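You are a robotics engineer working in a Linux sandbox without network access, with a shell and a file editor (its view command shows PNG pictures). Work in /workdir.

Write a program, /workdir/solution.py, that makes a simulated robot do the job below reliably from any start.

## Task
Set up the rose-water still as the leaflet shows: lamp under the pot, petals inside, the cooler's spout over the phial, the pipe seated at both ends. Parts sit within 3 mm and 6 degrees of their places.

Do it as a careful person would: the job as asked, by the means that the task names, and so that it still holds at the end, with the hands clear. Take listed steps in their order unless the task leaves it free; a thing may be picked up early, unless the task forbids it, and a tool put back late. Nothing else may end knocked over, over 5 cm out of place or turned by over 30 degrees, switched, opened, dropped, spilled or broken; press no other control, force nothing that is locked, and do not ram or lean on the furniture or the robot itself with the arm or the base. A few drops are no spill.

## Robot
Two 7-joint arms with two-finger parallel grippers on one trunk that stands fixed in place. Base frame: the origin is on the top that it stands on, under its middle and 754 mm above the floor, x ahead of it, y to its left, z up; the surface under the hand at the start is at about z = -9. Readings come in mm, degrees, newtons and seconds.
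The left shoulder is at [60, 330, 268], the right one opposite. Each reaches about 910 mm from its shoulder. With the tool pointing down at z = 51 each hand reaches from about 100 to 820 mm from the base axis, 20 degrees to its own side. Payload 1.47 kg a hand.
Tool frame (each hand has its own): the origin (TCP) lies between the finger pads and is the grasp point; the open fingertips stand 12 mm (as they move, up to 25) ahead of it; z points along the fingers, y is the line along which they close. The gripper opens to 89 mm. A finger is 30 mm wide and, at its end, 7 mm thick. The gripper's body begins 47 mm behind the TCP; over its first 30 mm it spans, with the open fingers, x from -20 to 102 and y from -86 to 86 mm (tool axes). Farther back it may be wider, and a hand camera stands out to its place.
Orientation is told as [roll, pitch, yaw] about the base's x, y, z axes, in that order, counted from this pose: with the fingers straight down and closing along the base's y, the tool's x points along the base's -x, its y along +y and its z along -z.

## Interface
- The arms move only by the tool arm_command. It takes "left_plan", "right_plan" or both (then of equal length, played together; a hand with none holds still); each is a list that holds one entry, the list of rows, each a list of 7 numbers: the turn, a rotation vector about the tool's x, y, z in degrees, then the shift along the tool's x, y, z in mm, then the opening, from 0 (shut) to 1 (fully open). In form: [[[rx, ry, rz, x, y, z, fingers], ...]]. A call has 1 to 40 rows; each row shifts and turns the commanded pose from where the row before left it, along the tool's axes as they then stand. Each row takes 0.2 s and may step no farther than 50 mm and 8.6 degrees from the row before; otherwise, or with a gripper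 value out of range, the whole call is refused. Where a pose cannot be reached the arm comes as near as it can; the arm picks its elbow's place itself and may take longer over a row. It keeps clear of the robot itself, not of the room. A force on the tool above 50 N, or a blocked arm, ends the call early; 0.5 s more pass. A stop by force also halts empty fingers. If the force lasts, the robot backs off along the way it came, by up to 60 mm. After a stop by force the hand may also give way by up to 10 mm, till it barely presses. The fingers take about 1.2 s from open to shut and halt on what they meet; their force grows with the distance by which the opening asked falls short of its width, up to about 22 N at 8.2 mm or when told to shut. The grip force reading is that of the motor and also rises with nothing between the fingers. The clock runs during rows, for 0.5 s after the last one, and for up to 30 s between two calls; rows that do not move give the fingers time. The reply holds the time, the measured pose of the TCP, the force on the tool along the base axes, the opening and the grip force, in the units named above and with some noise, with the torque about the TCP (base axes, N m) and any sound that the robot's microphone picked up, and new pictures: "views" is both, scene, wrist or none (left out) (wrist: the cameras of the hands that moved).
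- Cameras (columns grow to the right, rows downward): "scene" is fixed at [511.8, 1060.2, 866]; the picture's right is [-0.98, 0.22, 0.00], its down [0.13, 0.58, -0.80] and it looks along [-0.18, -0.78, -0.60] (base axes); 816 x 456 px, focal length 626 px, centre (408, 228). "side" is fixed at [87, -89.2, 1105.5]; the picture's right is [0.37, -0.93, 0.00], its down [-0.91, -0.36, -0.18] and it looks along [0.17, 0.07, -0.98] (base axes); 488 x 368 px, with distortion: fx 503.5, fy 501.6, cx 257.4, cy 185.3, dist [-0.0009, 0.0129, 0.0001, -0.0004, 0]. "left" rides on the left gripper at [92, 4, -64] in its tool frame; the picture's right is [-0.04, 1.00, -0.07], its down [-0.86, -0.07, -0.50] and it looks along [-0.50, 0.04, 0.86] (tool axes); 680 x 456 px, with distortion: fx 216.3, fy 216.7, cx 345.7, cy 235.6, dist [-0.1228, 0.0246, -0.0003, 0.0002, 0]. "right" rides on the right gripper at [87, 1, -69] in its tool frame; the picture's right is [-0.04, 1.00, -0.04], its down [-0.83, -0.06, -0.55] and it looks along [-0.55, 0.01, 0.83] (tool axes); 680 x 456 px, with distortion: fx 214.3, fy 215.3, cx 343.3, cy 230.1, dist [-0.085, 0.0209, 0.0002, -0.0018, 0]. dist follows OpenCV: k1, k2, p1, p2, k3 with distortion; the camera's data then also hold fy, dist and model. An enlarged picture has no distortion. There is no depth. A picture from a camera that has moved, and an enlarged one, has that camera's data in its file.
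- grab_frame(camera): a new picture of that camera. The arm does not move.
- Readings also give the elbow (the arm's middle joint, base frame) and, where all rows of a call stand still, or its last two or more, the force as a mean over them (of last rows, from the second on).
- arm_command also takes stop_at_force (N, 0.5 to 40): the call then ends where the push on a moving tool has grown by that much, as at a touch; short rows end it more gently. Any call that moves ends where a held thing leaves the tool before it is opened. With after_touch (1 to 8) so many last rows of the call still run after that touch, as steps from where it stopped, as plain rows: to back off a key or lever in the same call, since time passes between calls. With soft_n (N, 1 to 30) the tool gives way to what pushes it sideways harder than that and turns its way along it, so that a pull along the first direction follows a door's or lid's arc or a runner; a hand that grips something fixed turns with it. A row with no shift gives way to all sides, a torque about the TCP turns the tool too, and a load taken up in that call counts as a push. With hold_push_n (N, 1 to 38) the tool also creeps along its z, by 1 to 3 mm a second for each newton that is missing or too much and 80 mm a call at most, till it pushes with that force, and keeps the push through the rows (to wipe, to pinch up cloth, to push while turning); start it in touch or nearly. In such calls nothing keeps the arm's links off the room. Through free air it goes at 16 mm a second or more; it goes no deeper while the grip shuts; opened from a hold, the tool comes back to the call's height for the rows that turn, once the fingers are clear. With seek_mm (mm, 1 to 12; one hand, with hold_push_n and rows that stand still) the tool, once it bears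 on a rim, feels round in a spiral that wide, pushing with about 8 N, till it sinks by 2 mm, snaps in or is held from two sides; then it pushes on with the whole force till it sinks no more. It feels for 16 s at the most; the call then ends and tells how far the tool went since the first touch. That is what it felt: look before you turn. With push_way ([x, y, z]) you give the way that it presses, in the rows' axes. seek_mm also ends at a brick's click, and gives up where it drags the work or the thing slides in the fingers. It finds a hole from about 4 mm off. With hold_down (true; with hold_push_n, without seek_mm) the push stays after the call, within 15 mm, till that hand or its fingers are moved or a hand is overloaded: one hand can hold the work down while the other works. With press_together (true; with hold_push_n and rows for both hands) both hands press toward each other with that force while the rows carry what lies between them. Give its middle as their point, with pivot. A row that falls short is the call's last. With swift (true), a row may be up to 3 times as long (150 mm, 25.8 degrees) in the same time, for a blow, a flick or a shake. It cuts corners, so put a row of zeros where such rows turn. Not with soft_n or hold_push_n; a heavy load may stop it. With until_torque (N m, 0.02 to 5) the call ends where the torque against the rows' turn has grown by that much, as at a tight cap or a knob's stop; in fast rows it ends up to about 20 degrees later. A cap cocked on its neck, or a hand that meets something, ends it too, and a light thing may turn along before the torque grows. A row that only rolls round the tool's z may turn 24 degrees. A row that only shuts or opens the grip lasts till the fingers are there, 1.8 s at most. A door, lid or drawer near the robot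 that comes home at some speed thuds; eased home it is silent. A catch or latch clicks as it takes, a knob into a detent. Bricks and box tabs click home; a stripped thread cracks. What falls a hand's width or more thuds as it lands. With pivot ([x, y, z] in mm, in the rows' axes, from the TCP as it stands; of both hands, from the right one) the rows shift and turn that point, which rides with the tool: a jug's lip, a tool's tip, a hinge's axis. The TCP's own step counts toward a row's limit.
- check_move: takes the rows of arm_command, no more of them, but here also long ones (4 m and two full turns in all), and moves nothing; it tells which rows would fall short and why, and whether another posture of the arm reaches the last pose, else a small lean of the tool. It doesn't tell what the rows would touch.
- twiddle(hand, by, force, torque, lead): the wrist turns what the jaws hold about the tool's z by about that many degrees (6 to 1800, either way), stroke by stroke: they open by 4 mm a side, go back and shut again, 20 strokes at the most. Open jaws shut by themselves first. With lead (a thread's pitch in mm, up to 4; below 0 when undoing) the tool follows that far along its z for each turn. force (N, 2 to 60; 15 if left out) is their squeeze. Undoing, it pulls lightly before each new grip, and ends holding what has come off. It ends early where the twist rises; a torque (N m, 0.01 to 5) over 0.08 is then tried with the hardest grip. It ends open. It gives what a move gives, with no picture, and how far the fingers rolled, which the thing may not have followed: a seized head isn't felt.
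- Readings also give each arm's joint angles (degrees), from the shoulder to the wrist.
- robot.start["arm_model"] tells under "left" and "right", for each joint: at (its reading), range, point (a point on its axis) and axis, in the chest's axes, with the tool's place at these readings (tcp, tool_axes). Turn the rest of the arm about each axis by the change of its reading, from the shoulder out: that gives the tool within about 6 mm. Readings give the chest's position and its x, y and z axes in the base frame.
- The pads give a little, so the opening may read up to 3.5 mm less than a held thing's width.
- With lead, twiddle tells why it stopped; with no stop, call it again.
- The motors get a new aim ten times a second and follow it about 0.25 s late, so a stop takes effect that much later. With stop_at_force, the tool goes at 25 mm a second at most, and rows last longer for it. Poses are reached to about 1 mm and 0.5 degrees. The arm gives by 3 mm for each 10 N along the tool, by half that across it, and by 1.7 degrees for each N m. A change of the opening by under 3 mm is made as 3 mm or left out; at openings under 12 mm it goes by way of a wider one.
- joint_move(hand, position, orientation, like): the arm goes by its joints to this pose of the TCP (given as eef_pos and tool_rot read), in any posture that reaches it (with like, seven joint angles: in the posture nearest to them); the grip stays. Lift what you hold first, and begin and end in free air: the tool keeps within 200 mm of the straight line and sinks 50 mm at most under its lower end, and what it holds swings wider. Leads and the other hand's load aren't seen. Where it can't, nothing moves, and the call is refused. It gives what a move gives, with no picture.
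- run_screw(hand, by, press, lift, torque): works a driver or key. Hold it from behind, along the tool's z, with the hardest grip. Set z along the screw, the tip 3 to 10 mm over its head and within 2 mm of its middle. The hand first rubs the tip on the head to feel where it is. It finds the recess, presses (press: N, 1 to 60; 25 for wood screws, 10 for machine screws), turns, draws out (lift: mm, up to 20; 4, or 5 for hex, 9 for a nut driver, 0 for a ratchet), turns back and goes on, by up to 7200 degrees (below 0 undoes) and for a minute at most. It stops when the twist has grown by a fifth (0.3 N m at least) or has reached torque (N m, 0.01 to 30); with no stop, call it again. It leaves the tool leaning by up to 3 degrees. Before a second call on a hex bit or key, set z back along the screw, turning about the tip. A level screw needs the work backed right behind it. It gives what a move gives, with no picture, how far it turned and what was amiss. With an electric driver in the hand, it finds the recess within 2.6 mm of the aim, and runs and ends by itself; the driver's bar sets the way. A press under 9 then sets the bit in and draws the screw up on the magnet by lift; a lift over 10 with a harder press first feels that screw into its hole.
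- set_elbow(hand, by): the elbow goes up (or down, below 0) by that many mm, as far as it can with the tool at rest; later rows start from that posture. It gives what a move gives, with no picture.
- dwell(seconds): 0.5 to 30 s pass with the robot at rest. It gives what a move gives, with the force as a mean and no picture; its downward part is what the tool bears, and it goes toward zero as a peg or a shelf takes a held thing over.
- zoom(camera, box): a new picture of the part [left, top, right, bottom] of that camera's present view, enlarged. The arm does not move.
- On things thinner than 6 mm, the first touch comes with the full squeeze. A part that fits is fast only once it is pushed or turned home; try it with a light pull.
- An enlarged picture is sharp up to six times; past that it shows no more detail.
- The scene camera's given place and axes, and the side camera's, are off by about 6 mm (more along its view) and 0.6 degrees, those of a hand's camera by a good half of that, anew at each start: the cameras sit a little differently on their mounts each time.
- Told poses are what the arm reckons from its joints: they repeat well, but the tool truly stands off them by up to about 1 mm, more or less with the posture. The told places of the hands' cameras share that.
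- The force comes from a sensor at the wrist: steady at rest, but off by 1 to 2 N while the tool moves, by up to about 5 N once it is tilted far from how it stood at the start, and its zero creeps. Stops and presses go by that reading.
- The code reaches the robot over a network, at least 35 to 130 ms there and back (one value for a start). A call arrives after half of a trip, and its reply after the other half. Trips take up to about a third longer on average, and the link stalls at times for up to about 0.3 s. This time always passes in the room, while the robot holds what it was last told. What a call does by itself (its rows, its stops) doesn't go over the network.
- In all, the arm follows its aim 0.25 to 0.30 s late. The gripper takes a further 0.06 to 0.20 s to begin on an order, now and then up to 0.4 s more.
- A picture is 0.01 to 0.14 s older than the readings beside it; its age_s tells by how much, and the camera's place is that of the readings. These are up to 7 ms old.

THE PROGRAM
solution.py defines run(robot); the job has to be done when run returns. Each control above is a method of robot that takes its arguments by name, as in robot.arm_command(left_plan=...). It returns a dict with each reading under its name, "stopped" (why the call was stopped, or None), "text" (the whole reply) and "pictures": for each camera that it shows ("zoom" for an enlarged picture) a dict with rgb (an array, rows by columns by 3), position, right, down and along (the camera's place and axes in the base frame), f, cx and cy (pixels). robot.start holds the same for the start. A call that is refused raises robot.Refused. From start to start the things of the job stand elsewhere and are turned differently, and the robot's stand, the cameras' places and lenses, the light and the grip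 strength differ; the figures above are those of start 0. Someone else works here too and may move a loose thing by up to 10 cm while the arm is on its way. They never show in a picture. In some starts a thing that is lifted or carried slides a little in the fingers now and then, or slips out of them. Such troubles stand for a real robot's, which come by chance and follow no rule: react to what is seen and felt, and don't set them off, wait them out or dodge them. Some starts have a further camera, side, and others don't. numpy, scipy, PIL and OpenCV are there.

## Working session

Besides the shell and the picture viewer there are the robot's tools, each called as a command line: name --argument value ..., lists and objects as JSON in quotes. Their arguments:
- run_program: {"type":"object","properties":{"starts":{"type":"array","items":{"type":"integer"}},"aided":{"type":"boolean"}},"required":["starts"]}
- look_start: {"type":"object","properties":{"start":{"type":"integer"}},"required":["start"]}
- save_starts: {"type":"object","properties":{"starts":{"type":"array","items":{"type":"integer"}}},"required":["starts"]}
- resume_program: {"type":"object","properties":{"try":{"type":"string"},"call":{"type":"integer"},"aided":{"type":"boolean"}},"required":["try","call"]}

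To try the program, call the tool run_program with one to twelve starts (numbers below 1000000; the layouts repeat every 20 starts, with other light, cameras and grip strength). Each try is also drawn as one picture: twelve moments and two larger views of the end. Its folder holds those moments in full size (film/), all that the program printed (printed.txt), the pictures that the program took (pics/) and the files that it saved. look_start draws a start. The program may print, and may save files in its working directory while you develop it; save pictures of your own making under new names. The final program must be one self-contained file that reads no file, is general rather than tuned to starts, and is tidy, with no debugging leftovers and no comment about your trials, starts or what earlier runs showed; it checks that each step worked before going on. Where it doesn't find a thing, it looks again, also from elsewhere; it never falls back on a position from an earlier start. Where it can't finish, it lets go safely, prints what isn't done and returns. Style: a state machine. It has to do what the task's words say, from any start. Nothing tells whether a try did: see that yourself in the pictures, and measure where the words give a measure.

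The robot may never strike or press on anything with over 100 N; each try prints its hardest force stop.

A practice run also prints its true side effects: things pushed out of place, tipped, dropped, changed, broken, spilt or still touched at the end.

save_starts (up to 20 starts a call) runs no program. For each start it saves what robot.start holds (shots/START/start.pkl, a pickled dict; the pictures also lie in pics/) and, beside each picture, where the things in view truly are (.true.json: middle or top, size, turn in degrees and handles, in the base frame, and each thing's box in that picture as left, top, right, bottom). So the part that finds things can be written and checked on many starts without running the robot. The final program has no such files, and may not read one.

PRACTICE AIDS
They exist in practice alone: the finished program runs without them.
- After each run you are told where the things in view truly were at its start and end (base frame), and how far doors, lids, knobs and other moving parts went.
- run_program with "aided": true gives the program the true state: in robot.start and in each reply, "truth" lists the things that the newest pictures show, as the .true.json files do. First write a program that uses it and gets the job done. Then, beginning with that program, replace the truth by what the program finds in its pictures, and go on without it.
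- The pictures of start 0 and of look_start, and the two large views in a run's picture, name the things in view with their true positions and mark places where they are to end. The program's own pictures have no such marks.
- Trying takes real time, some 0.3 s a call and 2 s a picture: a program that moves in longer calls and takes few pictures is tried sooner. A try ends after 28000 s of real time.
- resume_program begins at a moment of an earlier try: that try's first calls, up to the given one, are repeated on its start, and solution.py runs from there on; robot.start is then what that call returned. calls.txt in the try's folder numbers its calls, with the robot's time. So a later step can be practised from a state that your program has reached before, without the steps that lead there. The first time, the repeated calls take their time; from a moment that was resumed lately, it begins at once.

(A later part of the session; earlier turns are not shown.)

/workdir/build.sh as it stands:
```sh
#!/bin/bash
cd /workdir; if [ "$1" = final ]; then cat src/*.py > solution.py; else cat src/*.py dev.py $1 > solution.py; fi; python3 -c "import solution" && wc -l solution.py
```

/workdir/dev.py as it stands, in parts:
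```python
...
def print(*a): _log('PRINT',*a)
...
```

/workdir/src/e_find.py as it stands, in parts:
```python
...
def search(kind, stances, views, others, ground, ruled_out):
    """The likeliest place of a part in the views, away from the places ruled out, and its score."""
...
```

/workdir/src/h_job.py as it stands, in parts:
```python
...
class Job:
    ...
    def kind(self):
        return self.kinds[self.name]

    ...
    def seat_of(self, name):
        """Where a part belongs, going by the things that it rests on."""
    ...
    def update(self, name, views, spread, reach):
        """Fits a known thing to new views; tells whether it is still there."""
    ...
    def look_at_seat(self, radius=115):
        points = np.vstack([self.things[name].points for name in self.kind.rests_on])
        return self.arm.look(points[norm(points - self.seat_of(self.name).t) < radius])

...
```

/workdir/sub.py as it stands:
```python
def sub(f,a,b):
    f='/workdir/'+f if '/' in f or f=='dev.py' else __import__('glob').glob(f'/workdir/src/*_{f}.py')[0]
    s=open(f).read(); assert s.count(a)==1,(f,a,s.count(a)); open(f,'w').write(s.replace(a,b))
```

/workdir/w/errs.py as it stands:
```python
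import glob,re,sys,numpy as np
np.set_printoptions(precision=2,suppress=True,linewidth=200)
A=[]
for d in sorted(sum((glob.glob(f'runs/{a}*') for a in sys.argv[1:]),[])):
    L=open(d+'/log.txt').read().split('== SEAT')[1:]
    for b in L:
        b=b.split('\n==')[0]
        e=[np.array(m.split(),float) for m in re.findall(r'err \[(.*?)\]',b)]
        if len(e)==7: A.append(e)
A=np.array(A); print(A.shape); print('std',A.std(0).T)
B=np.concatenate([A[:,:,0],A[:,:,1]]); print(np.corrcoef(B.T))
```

run_program --starts '[61,63,64,65,67,68,70,71,73,76]' --aided true

```text
start 61: the program ran to its end; ended at 179 s after 95 calls; force stops 0; side effects: still lamp is still touched; picture: runs/017_start61/film.png
truly, at the start (base frame, mm): still stand middle [256.0, 149.0, 37.0], turned -4.0 degrees; spirit lamp middle [267.0, 550.0, 18.0], turned -4.0 degrees; blue phial middle [140.0, -208.0, 23.0], turned -67.0 degrees; copper still pot middle [406.0, 535.0, 50.0], turned 124.0 degrees; petal basket middle [258.0, 391.0, 31.0], turned -47.0 degrees; onion dome middle [366.0, 395.0, 32.0], turned 69.0 degrees; coil cooler middle [292.0, -96.0, 56.0], turned -9.0 degrees; swan-neck pipe middle [385.0, -119.0, 33.0], turned -90.0 degrees; still leaflet middle [579.0, 155.0, 123.0], turned -96.0 degrees; pipe board middle [298.0, -120.0, 9.0], turned -90.0 degrees; pot board middle [346.0, 484.0, -5.0], turned -99.0 degrees; small yellow t-shirt middle [612.0, 536.0, 23.0], its own corners (two of the hem, then the upper outer ends) [[692.0, 533.0, -7.0], [619.0, 532.0, -7.0], [572.0, 639.0, -8.0], [660.0, 454.0, -8.0]], the middle of its top edge [531.0, 566.0, -4.0], 20% lying open
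truly, at the end (base frame, mm): still stand middle [256.0, 149.0, 37.0], turned -4.0 degrees; spirit lamp middle [173.0, 157.0, 44.0], turned -98.0 degrees; blue phial middle [140.0, -208.0, 23.0], turned -67.0 degrees; copper still pot middle [406.0, 535.0, 50.0], turned 124.0 degrees; petal basket middle [258.0, 391.0, 31.0], turned -47.0 degrees; onion dome middle [366.0, 395.0, 32.0], turned 69.0 degrees; coil cooler middle [292.0, -96.0, 56.0], turned -9.0 degrees; swan-neck pipe middle [385.0, -119.0, 33.0], turned -90.0 degrees; pipe board middle [298.0, -120.0, 9.0], turned -90.0 degrees; pot board middle [346.0, 484.0, -5.0], turned -99.0 degrees; still leaflet middle [579.0, 155.0, 123.0], turned -96.0 degrees
CRASH

start 63: the program ran to its end; ended at 168 s after 89 calls; force stops 0; side effects: still lamp is still touched; picture: runs/017_start63/film.png
truly, at the start (base frame, mm): still stand middle [236.0, 65.0, 40.0], turned 166.0 degrees; spirit lamp middle [272.0, 514.0, 21.0], turned 85.0 degrees; blue phial middle [303.0, -277.0, 34.0], turned -158.0 degrees; copper still pot middle [379.0, 545.0, 50.0], turned -99.0 degrees; petal basket middle [293.0, 316.0, 35.0], turned -156.0 degrees; onion dome middle [342.0, 335.0, 36.0], turned -131.0 degrees; coil cooler middle [330.0, -179.0, 59.0], turned -65.0 degrees; swan-neck pipe middle [414.0, -182.0, 37.0], turned -84.0 degrees; still leaflet middle [587.0, 92.0, 121.0], turned -93.0 degrees; pot board middle [304.0, 420.0, -2.0], turned -91.0 degrees; small yellow t-shirt middle [568.0, 498.0, 26.0], its own corners (two of the hem, then the upper outer ends) [[646.0, 506.0, -5.0], [575.0, 495.0, -5.0], [514.0, 595.0, -5.0], [626.0, 424.0, -5.0]], the middle of its top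 edge [483.0, 517.0, -1.0], 20% lying open; pipe board middle [327.0, -191.0, 12.0], turned -84.0 degrees
truly, at the end (base frame, mm): still stand middle [236.0, 65.0, 40.0], turned 166.0 degrees; spirit lamp middle [315.0, 46.0, 48.0], turned -34.0 degrees; blue phial middle [303.0, -277.0, 34.0], turned -158.0 degrees; copper still pot middle [379.0, 545.0, 50.0], turned -99.0 degrees; petal basket middle [293.0, 316.0, 35.0], turned -156.0 degrees; onion dome middle [342.0, 335.0, 36.0], turned -131.0 degrees; coil cooler middle [330.0, -179.0, 59.0], turned -65.0 degrees; swan-neck pipe middle [414.0, -182.0, 37.0], turned -84.0 degrees; pipe board middle [327.0, -191.0, 12.0], turned -84.0 degrees; still leaflet middle [587.0, 92.0, 121.0], turned -93.0 degrees; pot board middle [304.0, 420.0, -2.0], turned -91.0 degrees; folded teal t-shirt middle [610.0, -109.0, -167.0], turned -176.0 degrees; post board middle [586.0, 228.0, -188.0], turned -177.0 degrees; top frame middle [637.0, 152.0, -177.0], turned -177.0 degrees; folded teal t-shirt middle [613.0, -107.0, -188.0], turned -179.0 degrees; festive brass tray middle [338.0, -312.0, -185.0], turned -92.0 degrees
CRASH

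start 64: the program ran to its end; ended at 148 s after 82 calls; force stops 0; side effects: still lamp is still touched; picture: runs/017_start64/film.png
truly, at the start (base frame, mm): still stand middle [327.0, 74.0, 39.0], turned 161.0 degrees; spirit lamp middle [262.0, 478.0, 20.0], turned -94.0 degrees; blue phial middle [189.0, -321.0, 24.0], turned 85.0 degrees; copper still pot middle [451.0, 488.0, 51.0], turned -117.0 degrees; petal basket middle [314.0, 382.0, 33.0], turned 59.0 degrees; onion dome middle [340.0, 288.0, 34.0], turned -65.0 degrees; coil cooler middle [316.0, -150.0, 57.0], turned -171.0 degrees; swan-neck pipe middle [423.0, -211.0, 35.0], turned -88.0 degrees; pipe board middle [338.0, -213.0, 11.0], turned -88.0 degrees; pot board middle [352.0, 389.0, -3.0], turned -91.0 degrees; still leaflet middle [617.0, 66.0, 125.0], turned -93.0 degrees; small yellow t-shirt middle [622.0, 452.0, 25.0], its own corners (two of the hem, then the upper outer ends) [[702.0, 454.0, -5.0], [629.0, 448.0, -5.0], [577.0, 552.0, -6.0], [675.0, 373.0, -6.0]], the middle of its top edge [540.0, 477.0, -2.0], 20% lying open
truly, at the end (base frame, mm): still stand middle [327.0, 74.0, 39.0], turned 161.0 degrees; spirit lamp middle [404.0, 48.0, 46.0], turned -157.0 degrees; blue phial middle [189.0, -321.0, 24.0], turned 85.0 degrees; copper still pot middle [451.0, 488.0, 51.0], turned -117.0 degrees; petal basket middle [314.0, 382.0, 33.0], turned 59.0 degrees; onion dome middle [340.0, 288.0, 34.0], turned -65.0 degrees; coil cooler middle [316.0, -150.0, 57.0], turned -171.0 degrees; swan-neck pipe middle [423.0, -211.0, 35.0], turned -88.0 degrees; still leaflet middle [617.0, 66.0, 125.0], turned -93.0 degrees; pipe board middle [338.0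, -213.0, 11.0], turned -88.0 degrees; pot board middle [352.0, 389.0, -3.0], turned -91.0 degrees
CRASH

start 65: the program ran to its end; ended at 164 s after 82 calls; force stops 0; side effects: still lamp is still touched; picture: runs/017_start65/film.png
truly, at the start (base frame, mm): still stand middle [321.0, 4.0, 37.0], turned 156.0 degrees; spirit lamp middle [219.0, 417.0, 19.0], turned -142.0 degrees; blue phial middle [303.0, -307.0, 31.0], turned 60.0 degrees; copper still pot middle [440.0, 415.0, 50.0], turned 90.0 degrees; petal basket middle [246.0, 295.0, 32.0], turned -144.0 degrees; onion dome middle [362.0, 282.0, 33.0], turned -11.0 degrees; coil cooler middle [332.0, -204.0, 56.0], turned -26.0 degrees; swan-neck pipe middle [398.0, -238.0, 34.0], turned -98.0 degrees; still leaflet middle [613.0, 38.0, 116.0], turned -90.0 degrees; pipe board middle [314.0, -226.0, 10.0], turned -98.0 degrees; pot board middle [361.0, 378.0, -3.0], turned -96.0 degrees; small yellow t-shirt middle [622.0, 441.0, 25.0], its own corners (two of the hem, then the upper outer ends) [[701.0, 440.0, -6.0], [628.0, 437.0, -6.0], [579.0, 542.0, -6.0], [671.0, 360.0, -6.0]], the middle of its top edge [539.0, 469.0, -2.0], 20% lying open
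truly, at the end (base frame, mm): still stand middle [321.0, 4.0, 37.0], turned 156.0 degrees; spirit lamp middle [395.0, -29.0, 45.0], turned 134.0 degrees; blue phial middle [303.0, -307.0, 31.0], turned 60.0 degrees; copper still pot middle [440.0, 415.0, 50.0], turned 90.0 degrees; petal basket middle [246.0, 295.0, 32.0], turned -144.0 degrees; onion dome middle [362.0, 282.0, 33.0], turned -11.0 degrees; coil cooler middle [332.0, -204.0, 56.0], turned -26.0 degrees; swan-neck pipe middle [398.0, -238.0, 34.0], turned -98.0 degrees; still leaflet middle [613.0, 38.0, 116.0], turned -90.0 degrees; pipe board middle [314.0, -226.0, 10.0], turned -98.0 degrees; pot board middle [361.0, 378.0, -3.0], turned -96.0 degrees; festive brass tray middle [309.0, -339.0, -186.0], turned -73.0 degrees
CRASH

start 67: the program ran to its end; ended at 153 s after 82 calls; force stops 0; side effects: still lamp is still touched; picture: runs/017_start67/film.png
truly, at the start (base frame, mm): still stand middle [291.0, 122.0, 43.0], turned -143.0 degrees; spirit lamp middle [264.0, 516.0, 25.0], turned 141.0 degrees; blue phial middle [204.0, -261.0, 37.0], turned 165.0 degrees; copper still pot middle [415.0, 451.0, 56.0], turned 2.0 degrees; petal basket middle [216.0, 330.0, 38.0], turned 44.0 degrees; onion dome middle [264.0, 430.0, 39.0], turned 30.0 degrees; coil cooler middle [326.0, -130.0, 61.0], turned 65.0 degrees; swan-neck pipe middle [406.0, -190.0, 40.0], turned -92.0 degrees; still leaflet middle [586.0, 171.0, 123.0], turned -90.0 degrees; pot board middle [325.0, 421.0, 3.0], turned -92.0 degrees; pipe board middle [322.0, -187.0, 16.0], turned -92.0 degrees; small yellow t-shirt middle [600.0, 490.0, 30.0], its own corners (two of the hem, then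 the upper outer ends) [[679.0, 491.0, 0.0], [606.0, 486.0, 0.0], [555.0, 591.0, 0.0], [651.0, 411.0, 0.0]], the middle of its top edge [517.0, 517.0, 4.0], 20% lying open
truly, at the end (base frame, mm): still stand middle [291.0, 122.0, 43.0], turned -143.0 degrees; spirit lamp middle [355.0, 169.0, 51.0], turned 73.0 degrees; blue phial middle [204.0, -261.0, 37.0], turned 165.0 degrees; copper still pot middle [415.0, 451.0, 56.0], turned 2.0 degrees; petal basket middle [216.0, 330.0, 38.0], turned 44.0 degrees; onion dome middle [264.0, 430.0, 39.0], turned 30.0 degrees; coil cooler middle [326.0, -130.0, 61.0], turned 65.0 degrees; swan-neck pipe middle [406.0, -190.0, 40.0], turned -92.0 degrees; still leaflet middle [586.0, 171.0, 123.0], turned -90.0 degrees; pot board middle [325.0, 421.0, 3.0], turned -92.0 degrees; pipe board middle [322.0, -187.0, 16.0], turned -92.0 degrees; small yellow t-shirt middle [600.0, 490.0, 30.0], its own corners (two of the hem, then the upper outer ends) [[679.0, 491.0, 0.0], [606.0, 486.0, 0.0], [555.0, 591.0, 0.0], [651.0, 411.0, 0.0]], the middle of its top edge [517.0, 517.0, 4.0], 20% lying open
CRASH

start 68: the program ran to its end; ended at 167 s after 92 calls; force stops 0; side effects: still lamp is still touched; picture: runs/017_start68/film.png
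truly, at the start (base frame, mm): still stand middle [272.0, 41.0, 46.0], turned -128.0 degrees; spirit lamp middle [231.0, 412.0, 28.0], turned 128.0 degrees; blue phial middle [242.0, -404.0, 32.0], turned 121.0 degrees; copper still pot middle [352.0, 401.0, 59.0], turned -152.0 degrees; petal basket middle [248.0, 310.0, 41.0], turned -145.0 degrees; onion dome middle [341.0, 265.0, 42.0], turned 88.0 degrees; coil cooler middle [277.0, -225.0, 65.0], turned 114.0 degrees; swan-neck pipe middle [358.0, -250.0, 42.0], turned -89.0 degrees; still leaflet middle [572.0, 64.0, 132.0], turned -95.0 degrees; pipe board middle [271.0, -252.0, 18.0], turned -89.0 degrees; pot board middle [316.0, 342.0, 4.0], turned -87.0 degrees
truly, at the end (base frame, mm): still stand middle [272.0, 41.0, 46.0], turned -128.0 degrees; spirit lamp middle [323.0, 106.0, 54.0], turned 15.0 degrees; blue phial middle [242.0, -404.0, 32.0], turned 121.0 degrees; copper still pot middle [352.0, 401.0, 59.0], turned -152.0 degrees; petal basket middle [248.0, 310.0, 41.0], turned -145.0 degrees; onion dome middle [341.0, 265.0, 42.0], turned 88.0 degrees; coil cooler middle [277.0, -225.0, 65.0], turned 114.0 degrees; swan-neck pipe middle [358.0, -250.0, 42.0], turned -89.0 degrees; pot board middle [316.0, 342.0, 4.0], turned -87.0 degrees; still leaflet middle [572.0, 64.0, 132.0], turned -95.0 degrees; pipe board middle [271.0, -252.0, 18.0], turned -89.0 degrees; small yellow t-shirt middle [587.0, 394.0, 32.0], its own corners (two of the hem, then the upper outer ends) [[666.0, 394.0, 1.0], [593.0, 390.0, 1.0], [543.0, 495.0, 1.0], [637.0, 314.0, 1.0]], the middle of its top edge [504.0, 421.0, 5.0], 20% lying open
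CRASH

start 70: the program ran to its end; ended at 166 s after 92 calls; force stops 0; side effects: still lamp is still touched; picture: runs/017_start70/film.png
truly, at the start (base frame, mm): still stand middle [362.0, 17.0, 44.0], turned 106.0 degrees; spirit lamp middle [259.0, 412.0, 26.0], turned 52.0 degrees; blue phial middle [202.0, -344.0, 37.0], turned 176.0 degrees; copper still pot middle [407.0, 404.0, 56.0], turned -80.0 degrees; petal basket middle [242.0, 301.0, 38.0], turned 76.0 degrees; onion dome middle [359.0, 282.0, 39.0], turned 106.0 degrees; coil cooler middle [284.0, -204.0, 62.0], turned -87.0 degrees; swan-neck pipe middle [382.0, -277.0, 40.0], turned -92.0 degrees; still leaflet middle [584.0, -30.0, 124.0], turned -96.0 degrees; pipe board middle [297.0, -274.0, 16.0], turned -92.0 degrees; pot board middle [342.0, 337.0, 3.0], turned -97.0 degrees; small yellow t-shirt middle [600.0, 374.0, 31.0], its own corners (two of the hem, then the upper outer ends) [[679.0, 374.0, 1.0], [606.0, 370.0, 1.0], [556.0, 476.0, 0.0], [650.0, 294.0, 0.0]], the middle of its top edge [517.0, 402.0, 4.0], 20% lying open
truly, at the end (base frame, mm): still stand middle [362.0, 17.0, 44.0], turned 106.0 degrees; spirit lamp middle [383.0, -60.0, 51.0], turned -37.0 degrees; blue phial middle [202.0, -344.0, 37.0], turned 176.0 degrees; copper still pot middle [407.0, 404.0, 56.0], turned -80.0 degrees; petal basket middle [242.0, 301.0, 38.0], turned 76.0 degrees; onion dome middle [359.0, 282.0, 39.0], turned 106.0 degrees; coil cooler middle [284.0, -204.0, 62.0], turned -87.0 degrees; swan-neck pipe middle [382.0, -277.0, 40.0], turned -92.0 degrees; still leaflet middle [584.0, -30.0, 124.0], turned -96.0 degrees; pipe board middle [297.0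, -274.0, 16.0], turned -92.0 degrees; pot board middle [342.0, 337.0, 3.0], turned -97.0 degrees
CRASH

start 71: the program ran to its end; ended at 153 s after 82 calls; force stops 0; side effects: still lamp is still touched; picture: runs/017_start71/film.png
truly, at the start (base frame, mm): still stand middle [336.0, 88.0, 45.0], turned -156.0 degrees; spirit lamp middle [217.0, 466.0, 26.0], turned 37.0 degrees; blue phial middle [275.0, -370.0, 31.0], turned 82.0 degrees; copper still pot middle [403.0, 463.0, 58.0], turned 127.0 degrees; petal basket middle [234.0, 323.0, 39.0], turned 1.0 degrees; onion dome middle [392.0, 296.0, 40.0], turned -92.0 degrees; coil cooler middle [347.0, -172.0, 64.0], turned -46.0 degrees; swan-neck pipe middle [451.0, -193.0, 41.0], turned -83.0 degrees; still leaflet middle [628.0, 136.0, 124.0], turned -86.0 degrees; pipe board middle [365.0, -203.0, 17.0], turned -83.0 degrees; pot board middle [338.0, 387.0, 3.0], turned -94.0 degrees; small yellow t-shirt middle [604.0, 453.0, 31.0], its own corners (two of the hem, then the upper outer ends) [[683.0, 459.0, 1.0], [611.0, 450.0, 1.0], [553.0, 551.0, 0.0], [660.0, 377.0, 0.0]], the middle of its top edge [519.0, 474.0, 4.0], 20% lying open
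truly, at the end (base frame, mm): still stand middle [336.0, 88.0, 45.0], turned -156.0 degrees; spirit lamp middle [411.0, 121.0, 52.0], turned 1.0 degrees; blue phial middle [275.0, -370.0, 31.0], turned 82.0 degrees; copper still pot middle [403.0, 463.0, 58.0], turned 127.0 degrees; petal basket middle [234.0, 323.0, 39.0], turned 1.0 degrees; onion dome middle [392.0, 296.0, 40.0], turned -92.0 degrees; coil cooler middle [347.0, -172.0, 64.0], turned -46.0 degrees; swan-neck pipe middle [451.0, -193.0, 41.0], turned -83.0 degrees; still leaflet middle [628.0, 136.0, 124.0], turned -86.0 degrees; pot board middle [338.0, 387.0, 3.0], turned -94.0 degrees; pipe board middle [365.0, -203.0, 17.0], turned -83.0 degrees; small yellow t-shirt middle [604.0, 453.0, 31.0], its own corners (two of the hem, then the upper outer ends) [[683.0, 459.0, 1.0], [611.0, 450.0, 1.0], [553.0, 551.0, 0.0], [660.0, 377.0, 0.0]], the middle of its top edge [519.0, 474.0, 4.0], 20% lying open
CRASH

start 73: the program ran to its end; ended at 162 s after 82 calls; force stops 0; side effects: still lamp is still touched; picture: runs/017_start73/film.png
truly, at the start (base frame, mm): still stand middle [243.0, -17.0, 41.0], turned -118.0 degrees; spirit lamp middle [186.0, 346.0, 21.0], turned -32.0 degrees; blue phial middle [286.0, -433.0, 34.0], turned -60.0 degrees; copper still pot middle [325.0, 325.0, 53.0], turned -51.0 degrees; petal basket middle [212.0, 161.0, 30.0], turned -144.0 degrees; onion dome middle [300.0, 224.0, 35.0], turned -7.0 degrees; coil cooler middle [330.0, -249.0, 59.0], turned 37.0 degrees; swan-neck pipe middle [431.0, -307.0, 37.0], turned -79.0 degrees; still leaflet middle [591.0, 14.0, 127.0], turned -81.0 degrees; pipe board middle [347.0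, -324.0, 12.0], turned -79.0 degrees; pot board middle [305.0, 290.0, -1.0], turned -88.0 degrees; small yellow t-shirt middle [547.0, 378.0, 27.0], its own corners (two of the hem, then the upper outer ends) [[625.0, 390.0, -4.0], [554.0, 375.0, -4.0], [489.0, 472.0, -4.0], [608.0, 306.0, -4.0]], the middle of its top edge [462.0, 394.0, 0.0], 20% lying open
truly, at the end (base frame, mm): still stand middle [243.0, -17.0, 41.0], turned -118.0 degrees; spirit lamp middle [282.0, 54.0, 48.0], turned -109.0 degrees; blue phial middle [286.0, -433.0, 34.0], turned -60.0 degrees; copper still pot middle [325.0, 325.0, 53.0], turned -51.0 degrees; petal basket middle [212.0, 161.0, 30.0], turned -144.0 degrees; onion dome middle [300.0, 224.0, 35.0], turned -7.0 degrees; coil cooler middle [330.0, -249.0, 59.0], turned 37.0 degrees; swan-neck pipe middle [431.0, -307.0, 37.0], turned -79.0 degrees; pot board middle [305.0, 290.0, -1.0], turned -88.0 degrees; still leaflet middle [591.0, 14.0, 127.0], turned -81.0 degrees; pipe board middle [347.0, -324.0, 12.0], turned -79.0 degrees; small yellow t-shirt middle [547.0, 378.0, 27.0], its own corners (two of the hem, then the upper outer ends) [[625.0, 390.0, -4.0], [554.0, 375.0, -4.0], [489.0, 472.0, -4.0], [608.0, 306.0, -4.0]], the middle of its top edge [462.0, 394.0, 0.0], 20% lying open
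CRASH

start 76: the program ran to its end; ended at 149 s after 82 calls; force stops 0; side effects: still lamp is still touched; picture: runs/017_start76/film.png
truly, at the start (base frame, mm): still stand middle [297.0, 35.0, 42.0], turned 4.0 degrees; spirit lamp middle [142.0, 424.0, 20.0], turned 158.0 degrees; blue phial middle [302.0, -337.0, 35.0], turned -31.0 degrees; copper still pot middle [321.0, 441.0, 54.0], turned 76.0 degrees; petal basket middle [273.0, 322.0, 36.0], turned -34.0 degrees; onion dome middle [344.0, 216.0, 37.0], turned -146.0 degrees; coil cooler middle [356.0, -172.0, 61.0], turned 45.0 degrees; swan-neck pipe middle [457.0, -272.0, 38.0], turned -80.0 degrees; pipe board middle [371.0, -287.0, 14.0], turned -80.0 degrees; still leaflet middle [596.0, 52.0, 119.0], turned -86.0 degrees; pot board middle [305.0, 326.0, 0.0], turned -85.0 degrees; small yellow t-shirt middle [556.0, 409.0, 28.0], its own corners (two of the hem, then the upper outer ends) [[635.0, 420.0, -2.0], [563.0, 406.0, -2.0], [499.0, 503.0, -3.0], [617.0, 337.0, -3.0]], the middle of its top edge [471.0, 425.0, 1.0], 20% lying open
truly, at the end (base frame, mm): still stand middle [297.0, 35.0, 42.0], turned 4.0 degrees; spirit lamp middle [216.0, 29.0, 49.0], turned 12.0 degrees; blue phial middle [302.0, -337.0, 35.0], turned -31.0 degrees; copper still pot middle [321.0, 441.0, 54.0], turned 76.0 degrees; petal basket middle [273.0, 322.0, 36.0], turned -34.0 degrees; onion dome middle [344.0, 216.0, 37.0], turned -146.0 degrees; coil cooler middle [356.0, -172.0, 61.0], turned 45.0 degrees; swan-neck pipe middle [457.0, -272.0, 38.0], turned -80.0 degrees; pot board middle [305.0, 326.0, 0.0], turned -85.0 degrees; pipe board middle [371.0, -287.0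, 14.0], turned -80.0 degrees; still leaflet middle [596.0, 52.0, 119.0], turned -86.0 degrees
CRASH
```

```bash
cd /workdir && tail -5 runs/017_start61/log.txt; grep -h PRINT runs/017*/log.txt; python3 - <<'E'
from sub import sub
sub('job','''            if not self.kind.flat and self.update(self.kind.rests_on[0], [self.look_at_seat(60)], (0.6, 0.6, 0.2), 3):
                seat = self.seat_of(self.name)
''','''            if not self.kind.flat:
                self.update(*self.kind.rests_on, [self.look_at_seat(60)], (0.6, 0.6, 0.2, 0, 0, 0), 3)
                seat = self.seat_of(self.name)
''')
E
./build.sh
```

```text
                              ~~~~~~~~~~~^^^^^^^^^^^^^^^^^^^^^^^^^^^^^^^^^^^^^^^^^^^^^^^^^^^^^^^^^^^^^^^^^^^^
  File "solution.py", line 1354, in update
    spread = np.multiply(spread, (1, 1, 1, 0.1, 0.1, 0.5))
ValueError: operands could not be broadcast together with shapes (3,) (6,) 

1758 solution.py
```

run_program --starts '[61,63,76]' --aided true

```text
start 61: the program ran to its end; ended at 646 s after 500 calls; force stops 0; side effects: none; picture: runs/018_start61/film.png
truly, at the start (base frame, mm): still stand middle [256.0, 149.0, 37.0], turned -4.0 degrees; spirit lamp middle [267.0, 550.0, 18.0], turned -4.0 degrees; blue phial middle [140.0, -208.0, 23.0], turned -67.0 degrees; copper still pot middle [406.0, 535.0, 50.0], turned 124.0 degrees; petal basket middle [258.0, 391.0, 31.0], turned -47.0 degrees; onion dome middle [366.0, 395.0, 32.0], turned 69.0 degrees; coil cooler middle [292.0, -96.0, 56.0], turned -9.0 degrees; swan-neck pipe middle [385.0, -119.0, 33.0], turned -90.0 degrees; still leaflet middle [579.0, 155.0, 123.0], turned -96.0 degrees; pipe board middle [298.0, -120.0, 9.0], turned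 -90.0 degrees; pot board middle [346.0, 484.0, -5.0], turned -99.0 degrees; small yellow t-shirt middle [612.0, 536.0, 23.0], its own corners (two of the hem, then the upper outer ends) [[692.0, 533.0, -7.0], [619.0, 532.0, -7.0], [572.0, 639.0, -8.0], [660.0, 454.0, -8.0]], the middle of its top edge [531.0, 566.0, -4.0], 20% lying open
truly, at the end (base frame, mm): still stand middle [256.0, 149.0, 37.0], turned -4.0 degrees; spirit lamp middle [174.0, 156.0, 27.0], turned -99.0 degrees; blue phial middle [363.0, 141.0, 40.0], turned 57.0 degrees; copper still pot middle [173.0, 156.0, 100.0], turned 29.0 degrees; petal basket middle [174.0, 155.0, 138.0], turned -126.0 degrees; onion dome middle [173.0, 156.0, 172.0], turned 6.0 degrees; coil cooler middle [321.0, 145.0, 134.0], turned -5.0 degrees; swan-neck pipe middle [237.0, 151.0, 212.0], turned -5.0 degrees

start 63: the program ran to its end; ended at 579 s after 414 calls; force stops 0; side effects: none; picture: runs/018_start63/film.png
truly, at the start (base frame, mm): still stand middle [236.0, 65.0, 40.0], turned 166.0 degrees; spirit lamp middle [272.0, 514.0, 21.0], turned 85.0 degrees; blue phial middle [303.0, -277.0, 34.0], turned -158.0 degrees; copper still pot middle [379.0, 545.0, 50.0], turned -99.0 degrees; petal basket middle [293.0, 316.0, 35.0], turned -156.0 degrees; onion dome middle [342.0, 335.0, 36.0], turned -131.0 degrees; coil cooler middle [330.0, -179.0, 59.0], turned -65.0 degrees; swan-neck pipe middle [414.0, -182.0, 37.0], turned -84.0 degrees; still leaflet middle [587.0, 92.0, 121.0], turned -93.0 degrees; pot board middle [304.0, 420.0, -2.0], turned -91.0 degrees; small yellow t-shirt middle [568.0, 498.0, 26.0], its own corners (two of the hem, then the upper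 outer ends) [[646.0, 506.0, -5.0], [575.0, 495.0, -5.0], [514.0, 595.0, -5.0], [626.0, 424.0, -5.0]], the middle of its top edge [483.0, 517.0, -1.0], 20% lying open; pipe board middle [327.0, -191.0, 12.0], turned -84.0 degrees
truly, at the end (base frame, mm): still stand middle [236.0, 65.0, 40.0], turned 166.0 degrees; spirit lamp middle [317.0, 45.0, 31.0], turned -34.0 degrees; blue phial middle [130.0, 92.0, 43.0], turned -22.0 degrees; copper still pot middle [316.0, 46.0, 104.0], turned 155.0 degrees; petal basket middle [316.0, 45.0, 142.0], turned 8.0 degrees; onion dome middle [315.0, 46.0, 176.0], turned 178.0 degrees; coil cooler middle [170.0, 82.0, 138.0], turned 166.0 degrees; swan-neck pipe middle [251.0, 62.0, 216.0], turned 166.0 degrees

start 76: the program ran to its end; ended at 618 s after 436 calls; force stops 0; side effects: none; picture: runs/018_start76/film.png
truly, at the start (base frame, mm): still stand middle [297.0, 35.0, 42.0], turned 4.0 degrees; spirit lamp middle [142.0, 424.0, 20.0], turned 158.0 degrees; blue phial middle [302.0, -337.0, 35.0], turned -31.0 degrees; copper still pot middle [321.0, 441.0, 54.0], turned 76.0 degrees; petal basket middle [273.0, 322.0, 36.0], turned -34.0 degrees; onion dome middle [344.0, 216.0, 37.0], turned -146.0 degrees; coil cooler middle [356.0, -172.0, 61.0], turned 45.0 degrees; swan-neck pipe middle [457.0, -272.0, 38.0], turned -80.0 degrees; pipe board middle [371.0, -287.0, 14.0], turned -80.0 degrees; still leaflet middle [596.0, 52.0, 119.0], turned -86.0 degrees; pot board middle [305.0, 326.0, 0.0], turned -85.0 degrees; small yellow t-shirt middle [556.0, 409.0, 28.0], its own corners (two of the hem, then the upper outer ends) [[635.0, 420.0, -2.0], [563.0, 406.0, -2.0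], [499.0, 503.0, -3.0], [617.0, 337.0, -3.0]], the middle of its top edge [471.0, 425.0, 1.0], 20% lying open
truly, at the end (base frame, mm): still stand middle [297.0, 35.0, 42.0], turned 4.0 degrees; spirit lamp middle [216.0, 28.0, 32.0], turned 12.0 degrees; blue phial middle [405.0, 43.0, 45.0], turned -12.0 degrees; copper still pot middle [215.0, 28.0, 105.0], turned -10.0 degrees; petal basket middle [216.0, 28.0, 142.0], turned -87.0 degrees; onion dome middle [215.0, 28.0, 176.0], turned -172.0 degrees; coil cooler middle [363.0, 39.0, 138.0], turned 3.0 degrees; swan-neck pipe middle [280.0, 33.0, 216.0], turned 4.0 degrees
```

```bash
cd /workdir && cat > rep.sh <<'E'
#!/bin/bash
cd /workdir; for d in runs/$1_*; do echo "## $d"; grep -E "^PRINT|VERDICT|CRASH|REFUSED|Error" $d/log.txt | grep -v "is set up" | cut -c1-130 | uniq -c | sed 's/^ *1 //' | head -${2:-14}
grep "^==" $d/log.txt | awk '{printf "%s%s ", substr($2,1,3), ($2=="LOCATE"?":"$3:"")} END {print $NF}' | sed -E 's/CHO LOC:[a-z]+ APP GRA CAR SEA CHE /+/g; s/CHO //g'; done
E
./rep.sh 018; python3 w/errs.py 018 | head -4; cat > w/seats.py <<'E'
import glob,re,sys,numpy as np,collections
np.set_printoptions(precision=1,suppress=True,linewidth=200)
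H=collections.defaultdict(list); T=collections.defaultdict(list)
for d in sorted(sum((glob.glob(f'runs/{a}*') for a in sys.argv[1:]),[])):
    for b in open(d+'/log.txt').read().split('== SEAT ')[1:]:
        n=b.split()[0]; c=re.search(r'seated \w+ \w+ \[(.*?)\] tilt ([\d.]+)',b); b=b.split('\n==')[0]
        hs=[float(m.split()[2])-7 for m in re.findall(r'err \[(.*?)\].*stopped',b)]
        if len(hs)!=1: print(d[5:],n,np.array(hs))
        if hs: H[n].append(hs[-1])
        if c: T[n].append(float(c[2]))
for n in H: print(n,'h %.1f..%.1f mean %.1f'%(min(H[n]),max(H[n]),np.mean(H[n])),'tilt',np.sort(T[n])[-8:])
E
python3 w/seats.py 016 018
```

```text
## runs/018_start61
  REFUSED joint_move it found no way there; nothing moved
PRINT pipe: the hand does not get over the seat
VERDICT lamp:0.7/0 phial:1.5/0 pot:1.1/0 basket:0.8/0 dome:1.5/0 cooler:1.8/1 pipe:2.2/1 OK t=645.8
PRE SUR +LOC:phial APP GRA CAR SET PUT INS +++++LOC:cooler LOC:pipe APP GRA CAR REC CAR SET PUT INS +INS FIN real=645
## runs/018_start63
PRINT basket: the move was stopped in row 9 (left hand): the held thing left the tool; the commanded pose is now the measured one
VERDICT lamp:1.4/0 phial:1.4/0 pot:1.3/0 basket:1.2/0 dome:2.1/0 cooler:1.9/0 pipe:1.9/0 OK t=578.6
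PRE SUR +++LOC:basket APP GRA CAR REC INS +++LOC:cooler +INS FIN real=593
## runs/018_start76
PRINT basket: the move was stopped in row 10 (left hand): the held thing left the tool; the commanded pose is now the measured one
PRINT basket: it is no longer where it was
VERDICT lamp:0.9/0 phial:1.2/0 pot:0.7/0 basket:0.9/0 dome:0.6/0 cooler:1.5/2 pipe:0.6/1 OK t=617.6
PRE SUR +++LOC:basket APP GRA CAR REC INS LOC:basket REC INS SUR +++LOC:cooler +INS FIN real=657
(20, 7, 3)
std [[0.54 0.26 0.3  0.32 0.32 0.23 0.38]
 [0.46 0.44 0.3  0.51 0.18 0.33 0.41]
 [0.44 0.39 0.36 0.69 0.27 0.28 0.2 ]]
016_start72 lamp [ 3.2 -0.2]
016_start72 cooler [ 4.1 -0.1]
016_start75 lamp [ 3.6 -0.4]
018_start63 dome [4.5 0.4]
lamp h -0.7..0.1 mean -0.2 tilt [0.  0.2 0.2 0.2 0.3 0.5 0.6]
phial h -0.8..-0.1 mean -0.5 tilt [0.2 0.2 0.4 0.4 0.5 0.6 0.7]
pot h 0.5..1.9 mean 1.0 tilt [0.1 0.1 0.6 0.6 1.  1.  2.4]
basket h -0.5..0.0 mean -0.3 tilt [0.1 0.1 0.1 0.2 0.3 0.8 1.1]
dome h -0.4..0.4 mean 0.0 tilt [0.1 0.1 0.1 0.1 0.2 0.4 0.8]
cooler h -0.4..0.2 mean -0.1 tilt [0.1 0.1 0.1 0.1 0.2 0.3 0.5]
pipe h -1.7..-0.6 mean -1.1 tilt [0.7 0.8 0.8 0.8 1.  1.2 1.4]
```

```bash
cd /workdir; awk '/== LOCATE pipe/{c++} c>=1' runs/018_start61/log.txt | head -56 | cut -c1-330
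```

```text
== LOCATE pipe t=507.4 real=525
  swing r [ 212. -118.  290.]  [ 55. -69.  -0. 161.  -1.  64.   2.]
  swing r [ 433. -179.  290.]  [ 17. -12.   5. 119.   1.  76.   0.]
  fit#125 pipe 2 q 0.81 dx [ 0.88 -1.9   0.06 -1.9   1.62 -1.78] [ 0.    0.59 -0.36  0.33] at [ 385.99 -117.08   -0.99] tilt 1.4 yaw -89.8
  fit#126 pipe 1 q 0.76 dx [ 0.65 -0.39 -0.44 -1.85 -1.17  0.95]  at [ 387.32 -118.52   -1.4 ] tilt 2.8 yaw -88.8
== APPROACH pipe t=515.6 real=532
  swing r [ 383. -118.  290.]  [ 35. -19.  -2. 126.  -1.  72. -56.]
  follow r 2 -> [ 383.9 -117.3  124.9] err [ 0.7   0.37 -0.43] 0.5d w 63.5 F [ 0.1 -0.5  0.1] 
== GRASP pipe t=521.4 real=536
  follow r 2 -> [ 383.8 -117.4  124.8] err [ 0.36  0.14 -0.38] 0.4d w 23.6 F [-0.2 -0.6  0.1] 
  fit#127 pipe 1 q 0.88 dx [-1.01 -0.75 -0.33 -0.42  1.3   0.1 ]  at [ 384.23 -118.06   -1.32] tilt 0.1 yaw -89.7
  fit#128 pipe 1 q 0.86 dx [-0.8   1.86 -0.64  0.32  0.41 -0.25]  at [ 384.95 -115.04   -1.63] tilt 1.2 yaw -90.0
  follow r 2 -> [ 383.9 -116.1   67.2] err [-0.03 -0.11 -0.06] 0.3d w 23.6 F [ 0.1 -0.5  0. ] 
  fit#129 pipe 1 q 0.93 dx [ 0.05 -1.45 -0.48  0.41  0.04  0.11]  at [ 384.97 -116.25   -2.11] tilt 1.5 yaw -89.9
  follow r 1 -> [ 384.1 -117.4   67.2] err [0.1  0.3  0.42] 0.3d w 23.6 F [-0.1 -0.5  0. ] 
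  follow r 2 -> [ 384.1 -117.4   67.2] err [0.06 0.19 0.27] 0.2d w 8.7 F [-0.1 -0.4  0.1] 
  follow r 1 -> [ 383.9 -117.6   92.1] err [-0.2 -0.2 -0.1] 0.1d w 8.7 F [-0.2 -0.4 -0.3] 
== CARRY pipe t=532.0 real=544
  swing l [274. 447. 310.]  [-54. -14.   0. 124.  24. 113.  30.]
  follow r 14 -> [233.7 100.8 247.5] err [-0.47 -0.89 -0.83] 0.2d w 8.7 F [ 0.1 -0.3 -0.5] 
  cannot follow 4 [242.14 201.37 248.33] right hand would fall short: row 2, 3, 4 (row 2: the arm would meet the other arm; short by 18.0 mm and 0.0 degrees; no clear posture reaches the last pose from here; it does with the tool turned by [1.0, 15.0, 0.0] degrees about the base axes)
  follow r 4 -> [241.9 200.5 264.9] err [-0.24 -0.87 -0.29] 0.3d w 8.7 F [-0.1 -0.5 -0.4] 
  cannot follow 3 [238.15 151.53 285.62] right hand would fall short: row 2 (row 2: the arm would meet the other arm; short by 34.0 mm and 0.0 degrees; another posture of the arm reaches the last pose)
  cannot follow 3 [238.15 151.53 285.78] right hand would fall short: row 1 (row 1: the arm would meet the other arm; short by 21.0 mm and 0.0 degrees; another posture of the arm reaches the last pose)
  cannot follow 3 [238.15 151.53 285.62] right hand would fall short: row 2, 3 (row 2: the arm would meet the other arm; short by 89.0 mm and 0.0 degrees; another posture of the arm reaches the last pose)
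  cannot follow 3 [238.15 151.53 285.63] right hand would fall short: row 1 (row 1: the arm would meet the other arm; short by 21.0 mm and 0.0 degrees; another posture of the arm reaches the last pose)
PRINT pipe: the hand does not get over the seat
== RECOVER pipe t=546.4 real=559
  follow r 1 -> [241.7 200.3 264.9] err [ -0.2   -0.2  -24.67] 0.1d w 8.7 F [ 0.2 -0.5 -0.6] 
== CARRY pipe t=548.0 real=560
  cannot follow 4 [238.15 151.53 248.33] right hand would fall short: row 2 (row 2: the arm would meet the other arm; short by 34.0 mm and 0.0 degrees; another posture of the arm reaches the last pose)
  cannot follow 4 [238.15 151.53 248.33] right hand would fall short: row 1 (row 1: the arm would meet the other arm; short by 21.0 mm and 0.0 degrees; another posture of the arm reaches the last pose)
  cannot follow 4 [238.15 151.53 248.33] right hand would fall short: row 2, 3 (row 2: the arm would meet the other arm; short by 89.0 mm and 0.0 degrees; another posture of the arm reaches the last pose)
  cannot follow 4 [238.15 151.53 248.33] right hand would fall short: row 1 (row 1: the arm would meet the other arm; short by 21.0 mm and 0.0 degrees; another posture of the arm reaches the last pose)
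== SET_ASIDE pipe t=548.0 real=561
  cannot follow 18 [ 384.56 -117.36  107.33] right hand would fall short: row 2, 3, 4, 5 (row 2: the arm would meet the other arm; short by 79.0 mm and 5.0 degrees; another posture of the arm reaches the last pose)
  cannot follow 18 [ 384.56 -117.36  107.33] right hand would fall short: row 1 (row 1: the arm would meet the other arm; short by 21.0 mm and 0.0 degrees; another posture of the arm reaches the last pose)
  follow r 18 -> [ 385.1 -117.1  106.9] err [ 0.54  0.26 -0.43] 0.3d w 8.7 F [ 0.1 -0.4 -0.5] 
== PUT_DOWN pipe t=554.4 real=566
  follow r 1 -> [ 385.  -116.5   82.5] err [-0.1   0.6   0.25] 0.1d w 8.7 F [ 0.3  0.6 -0.5] 
  follow r 1 -> [ 386.2 -116.9   74.1] err [ 1.1   0.2  19.85] 0.1d w 8.7 F [ 0.  -0.7 -0.3] stopped in row 9 (right hand): the force on the tool changed by as much as was asked; the 
  follow r 2 -> [ 386.2 -117.    73.9] err [ 0.  -0.1 -0.2] 0.0d w 17.1 F [-0.1 -0.5  0. ] 
  follow r 1 -> [ 385.6 -116.8   93.6] err [-0.15  0.2  -0.29] 0.0d w 17.1 F [-0.1 -0.5 -0.1] 
  follow r 1 -> [ 384.3 -116.4  138.6] err [-0.28  0.41  0.01] 0.1d w 17.1 F [ 0.  -0.5 -0.2] 
== INSPECT pipe t=563.1 real=573
  swing l [184. 711. 398.]  [-69. -14.  -2. 103.  -1.  90.   1.]
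  follow r 2 -> [ 384.7 -116.5  289.7] err [ 0.4  -0.1   0.13] 0.1d w 17.1 F [ 0.1 -0.6 -0.1] 
  swing r [267. -12. 290.]  [ 56. -44.   1. 157.  -0.  34.   1.]
  swing r [306. 165. 290.]  [64. 26.  0. 71. -0. 94.  0.]
  fit#130 stand 2 q 0.61 dx [-1.27  0.37 -0.41  0.01 -0.05 -0.07] [ 0.    0.01  0.1  -0.03] at [255.55 151.48  -8.38] tilt 0.3 yaw -4.5
  fit#131 phial 2 q 0.76 dx [-0.4   0.6   1.49 -0.02 -0.51 -0.01] [ 0.   -0.39  0.24 -0.17] at [362.21 142.8   11.  ] tilt 0.4 
  fit#132 pot 2 q 0.81 dx [ 0.57 -0.84 -0.93 -0.36 -0.66  0.01] [ 0.   -0.41 -0.48 -0.1 ] at [173.47 156.71  49.37] tilt 0.6 
  fit#133 dome 2 q 0.70 dx [-0.01 -0.86 -0.59 -0.2  -1.1  -0.  ] [ 0.   -0.02 -0.43 -0.14] at [173.3  155.82 138.51] tilt 1.1 
  fit#134 cooler 2 q 0.79 dx [-0.97  0.1  -0.78  0.01 -0.08  0.71] [ 0.   -0.5  -0.2  -0.27] at [303.08 147.39  76.82] tilt 0.6 yaw -4.0
  seated cooler True [-0.66 -0.21 -0.11] tilt 0.4 [ 0.3 -0.3  0.5]
  seated dome True [0.54 0.54 0.89] tilt 0.5 
```

```bash
cd /workdir && awk '/== CARRY basket/{c++} c==1' runs/018_start76/log.txt | grep -v "swing" | head -36 | cut -c1-170
```

```text
== CARRY basket t=299.8 real=308
  follow l 11 -> [207.8 188.7 132.9] err [  23.7    97.04 -105.69] 17.4d w 0.0 F [0.2 0.2 0.9] stopped in row 10 (left hand): the held thing left the tool; the commanded 
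PRINT basket: the move was stopped in row 10 (left hand): the held thing left the tool; the commanded pose is now the measured one
== RECOVER basket t=303.3 real=311
  TRUTH petal basket [273.0, 322.0, 36.0] -> [141.0, 115.0, 22.0] yaw -31.0 tilt 76 size [48.0, 48.0, 64.0]
  follow l 2 -> [207.6 189.  132.5] err [-0.2  0.3 -0.4] 0.2d w 8.1 F [-0.2  0.2  0.7] 
  follow l 2 -> [207.4 189.1 244.4] err [-0.2   0.1  -0.12] 0.0d w 8.1 F [0.2 0.2 0.8] 
== INSPECT basket t=306.6 real=313
  fit#73 stand 2 q 0.79 dx [ 0.1   0.01 -0.04 -0.   -0.05 -0.01] [ 0.   -0.7  -0.09  0.02] at [297.02  35.28  -5.94] tilt 0.1 yaw 4.2
  fit#74 phial 2 q 0.87 dx [ 1.06  1.75  0.09  0.33 -0.63 -0.  ] [ 0.   -0.74 -0.01 -0.41] at [405.13  43.69  12.75] tilt 0.3 
  fit#75 pot 2 q 0.92 dx [-0.28  0.28 -0.    0.1  -0.04  0.03] [ 0.   -0.41  2.04  0.53] at [215.03  29.59  52.3 ] tilt 0.6 
  seated pot True [-0.35  0.78  0.05] tilt 0.5 
  seated phial True [0.43 0.31 0.21] tilt 0.2 
== CHOOSE basket t=312.8 real=319
== LOCATE basket t=312.8 real=319
  fit#76 basket 2 q 0.09 dx [-0.17 -2.06  0.59 -2.78 -0.76 -0.01] [ 0.    0.01  0.11 -0.03] at [210.59 182.44   3.29] tilt 3.2 
  search#77 basket 1 0.11 (array([197.2 , 135.11,  30.94]), 2.8, 0) 0.4s
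  search#78 basket 1 0.11 (array([196.05, 133.9 ,  34.16]), 10.6, -150) 0.7s
  search#79 basket 2 0.17 (array([180.69, 134.11,  24.81]), 77.3, 17) 1.4s
PRINT basket: it is no longer where it was
== RECOVER basket t=319.2 real=327
  follow l 2 -> [181.7 132.3 244.8] err [0. 0. 0.] 0.0d w 16.1 F [0.1 0.  0.4] 
== INSPECT basket t=323.3 real=329
  fit#80 stand 2 q 0.78 dx [ 0.35 -0.19 -0.21 -0.01 -0.04  0.09] [ 0.    0.29 -0.06 -0.3 ] at [297.39  35.09  -6.15] tilt 0.1 yaw 4.3
  fit#81 phial 2 q 0.87 dx [ 0.43  0.15  0.3   0.04 -0.13 -0.  ] [0.   0.24 0.06 0.05] at [405.63  43.86  13.05] tilt 0.4 
  fit#82 pot 2 q 0.86 dx [ 0.05 -2.16 -0.4   0.19 -0.04  0.03] [ 0.    0.53 -2.3  -0.54] at [215.11  27.6   51.9 ] tilt 0.5 
  seated pot True [-0.75 -1.05 -0.09] tilt 0.4 
  seated phial True [0.54 0.47 0.66] tilt 0.3 
== CHOOSE basket t=329.8 real=335
== SURVEY basket t=329.8 real=335
  search#83 basket 1 0.32 (array([166.86, 125.02,  28.46]), 9.9, 0) 3.0s
  search#84 basket 1 0.35 (array([167.44, 125.21,  28.17]), 18.3, 30) 9.8s
  search#85 basket 2 0.39 (array([145.11, 120.1 ,  17.91]), 76.5, -146) 57.4s
  fit#86 basket 2 q 0.89 dx [-0.88  0.64 -0.03 -0.14  0.44  0.43] [ 0.    0.01 -0.63 -0.1 ] at [165.83 132.5   12.46] tilt 76.0 
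== CHOOSE basket t=388.6 real=443
== LOCATE basket t=388.6 real=443
```

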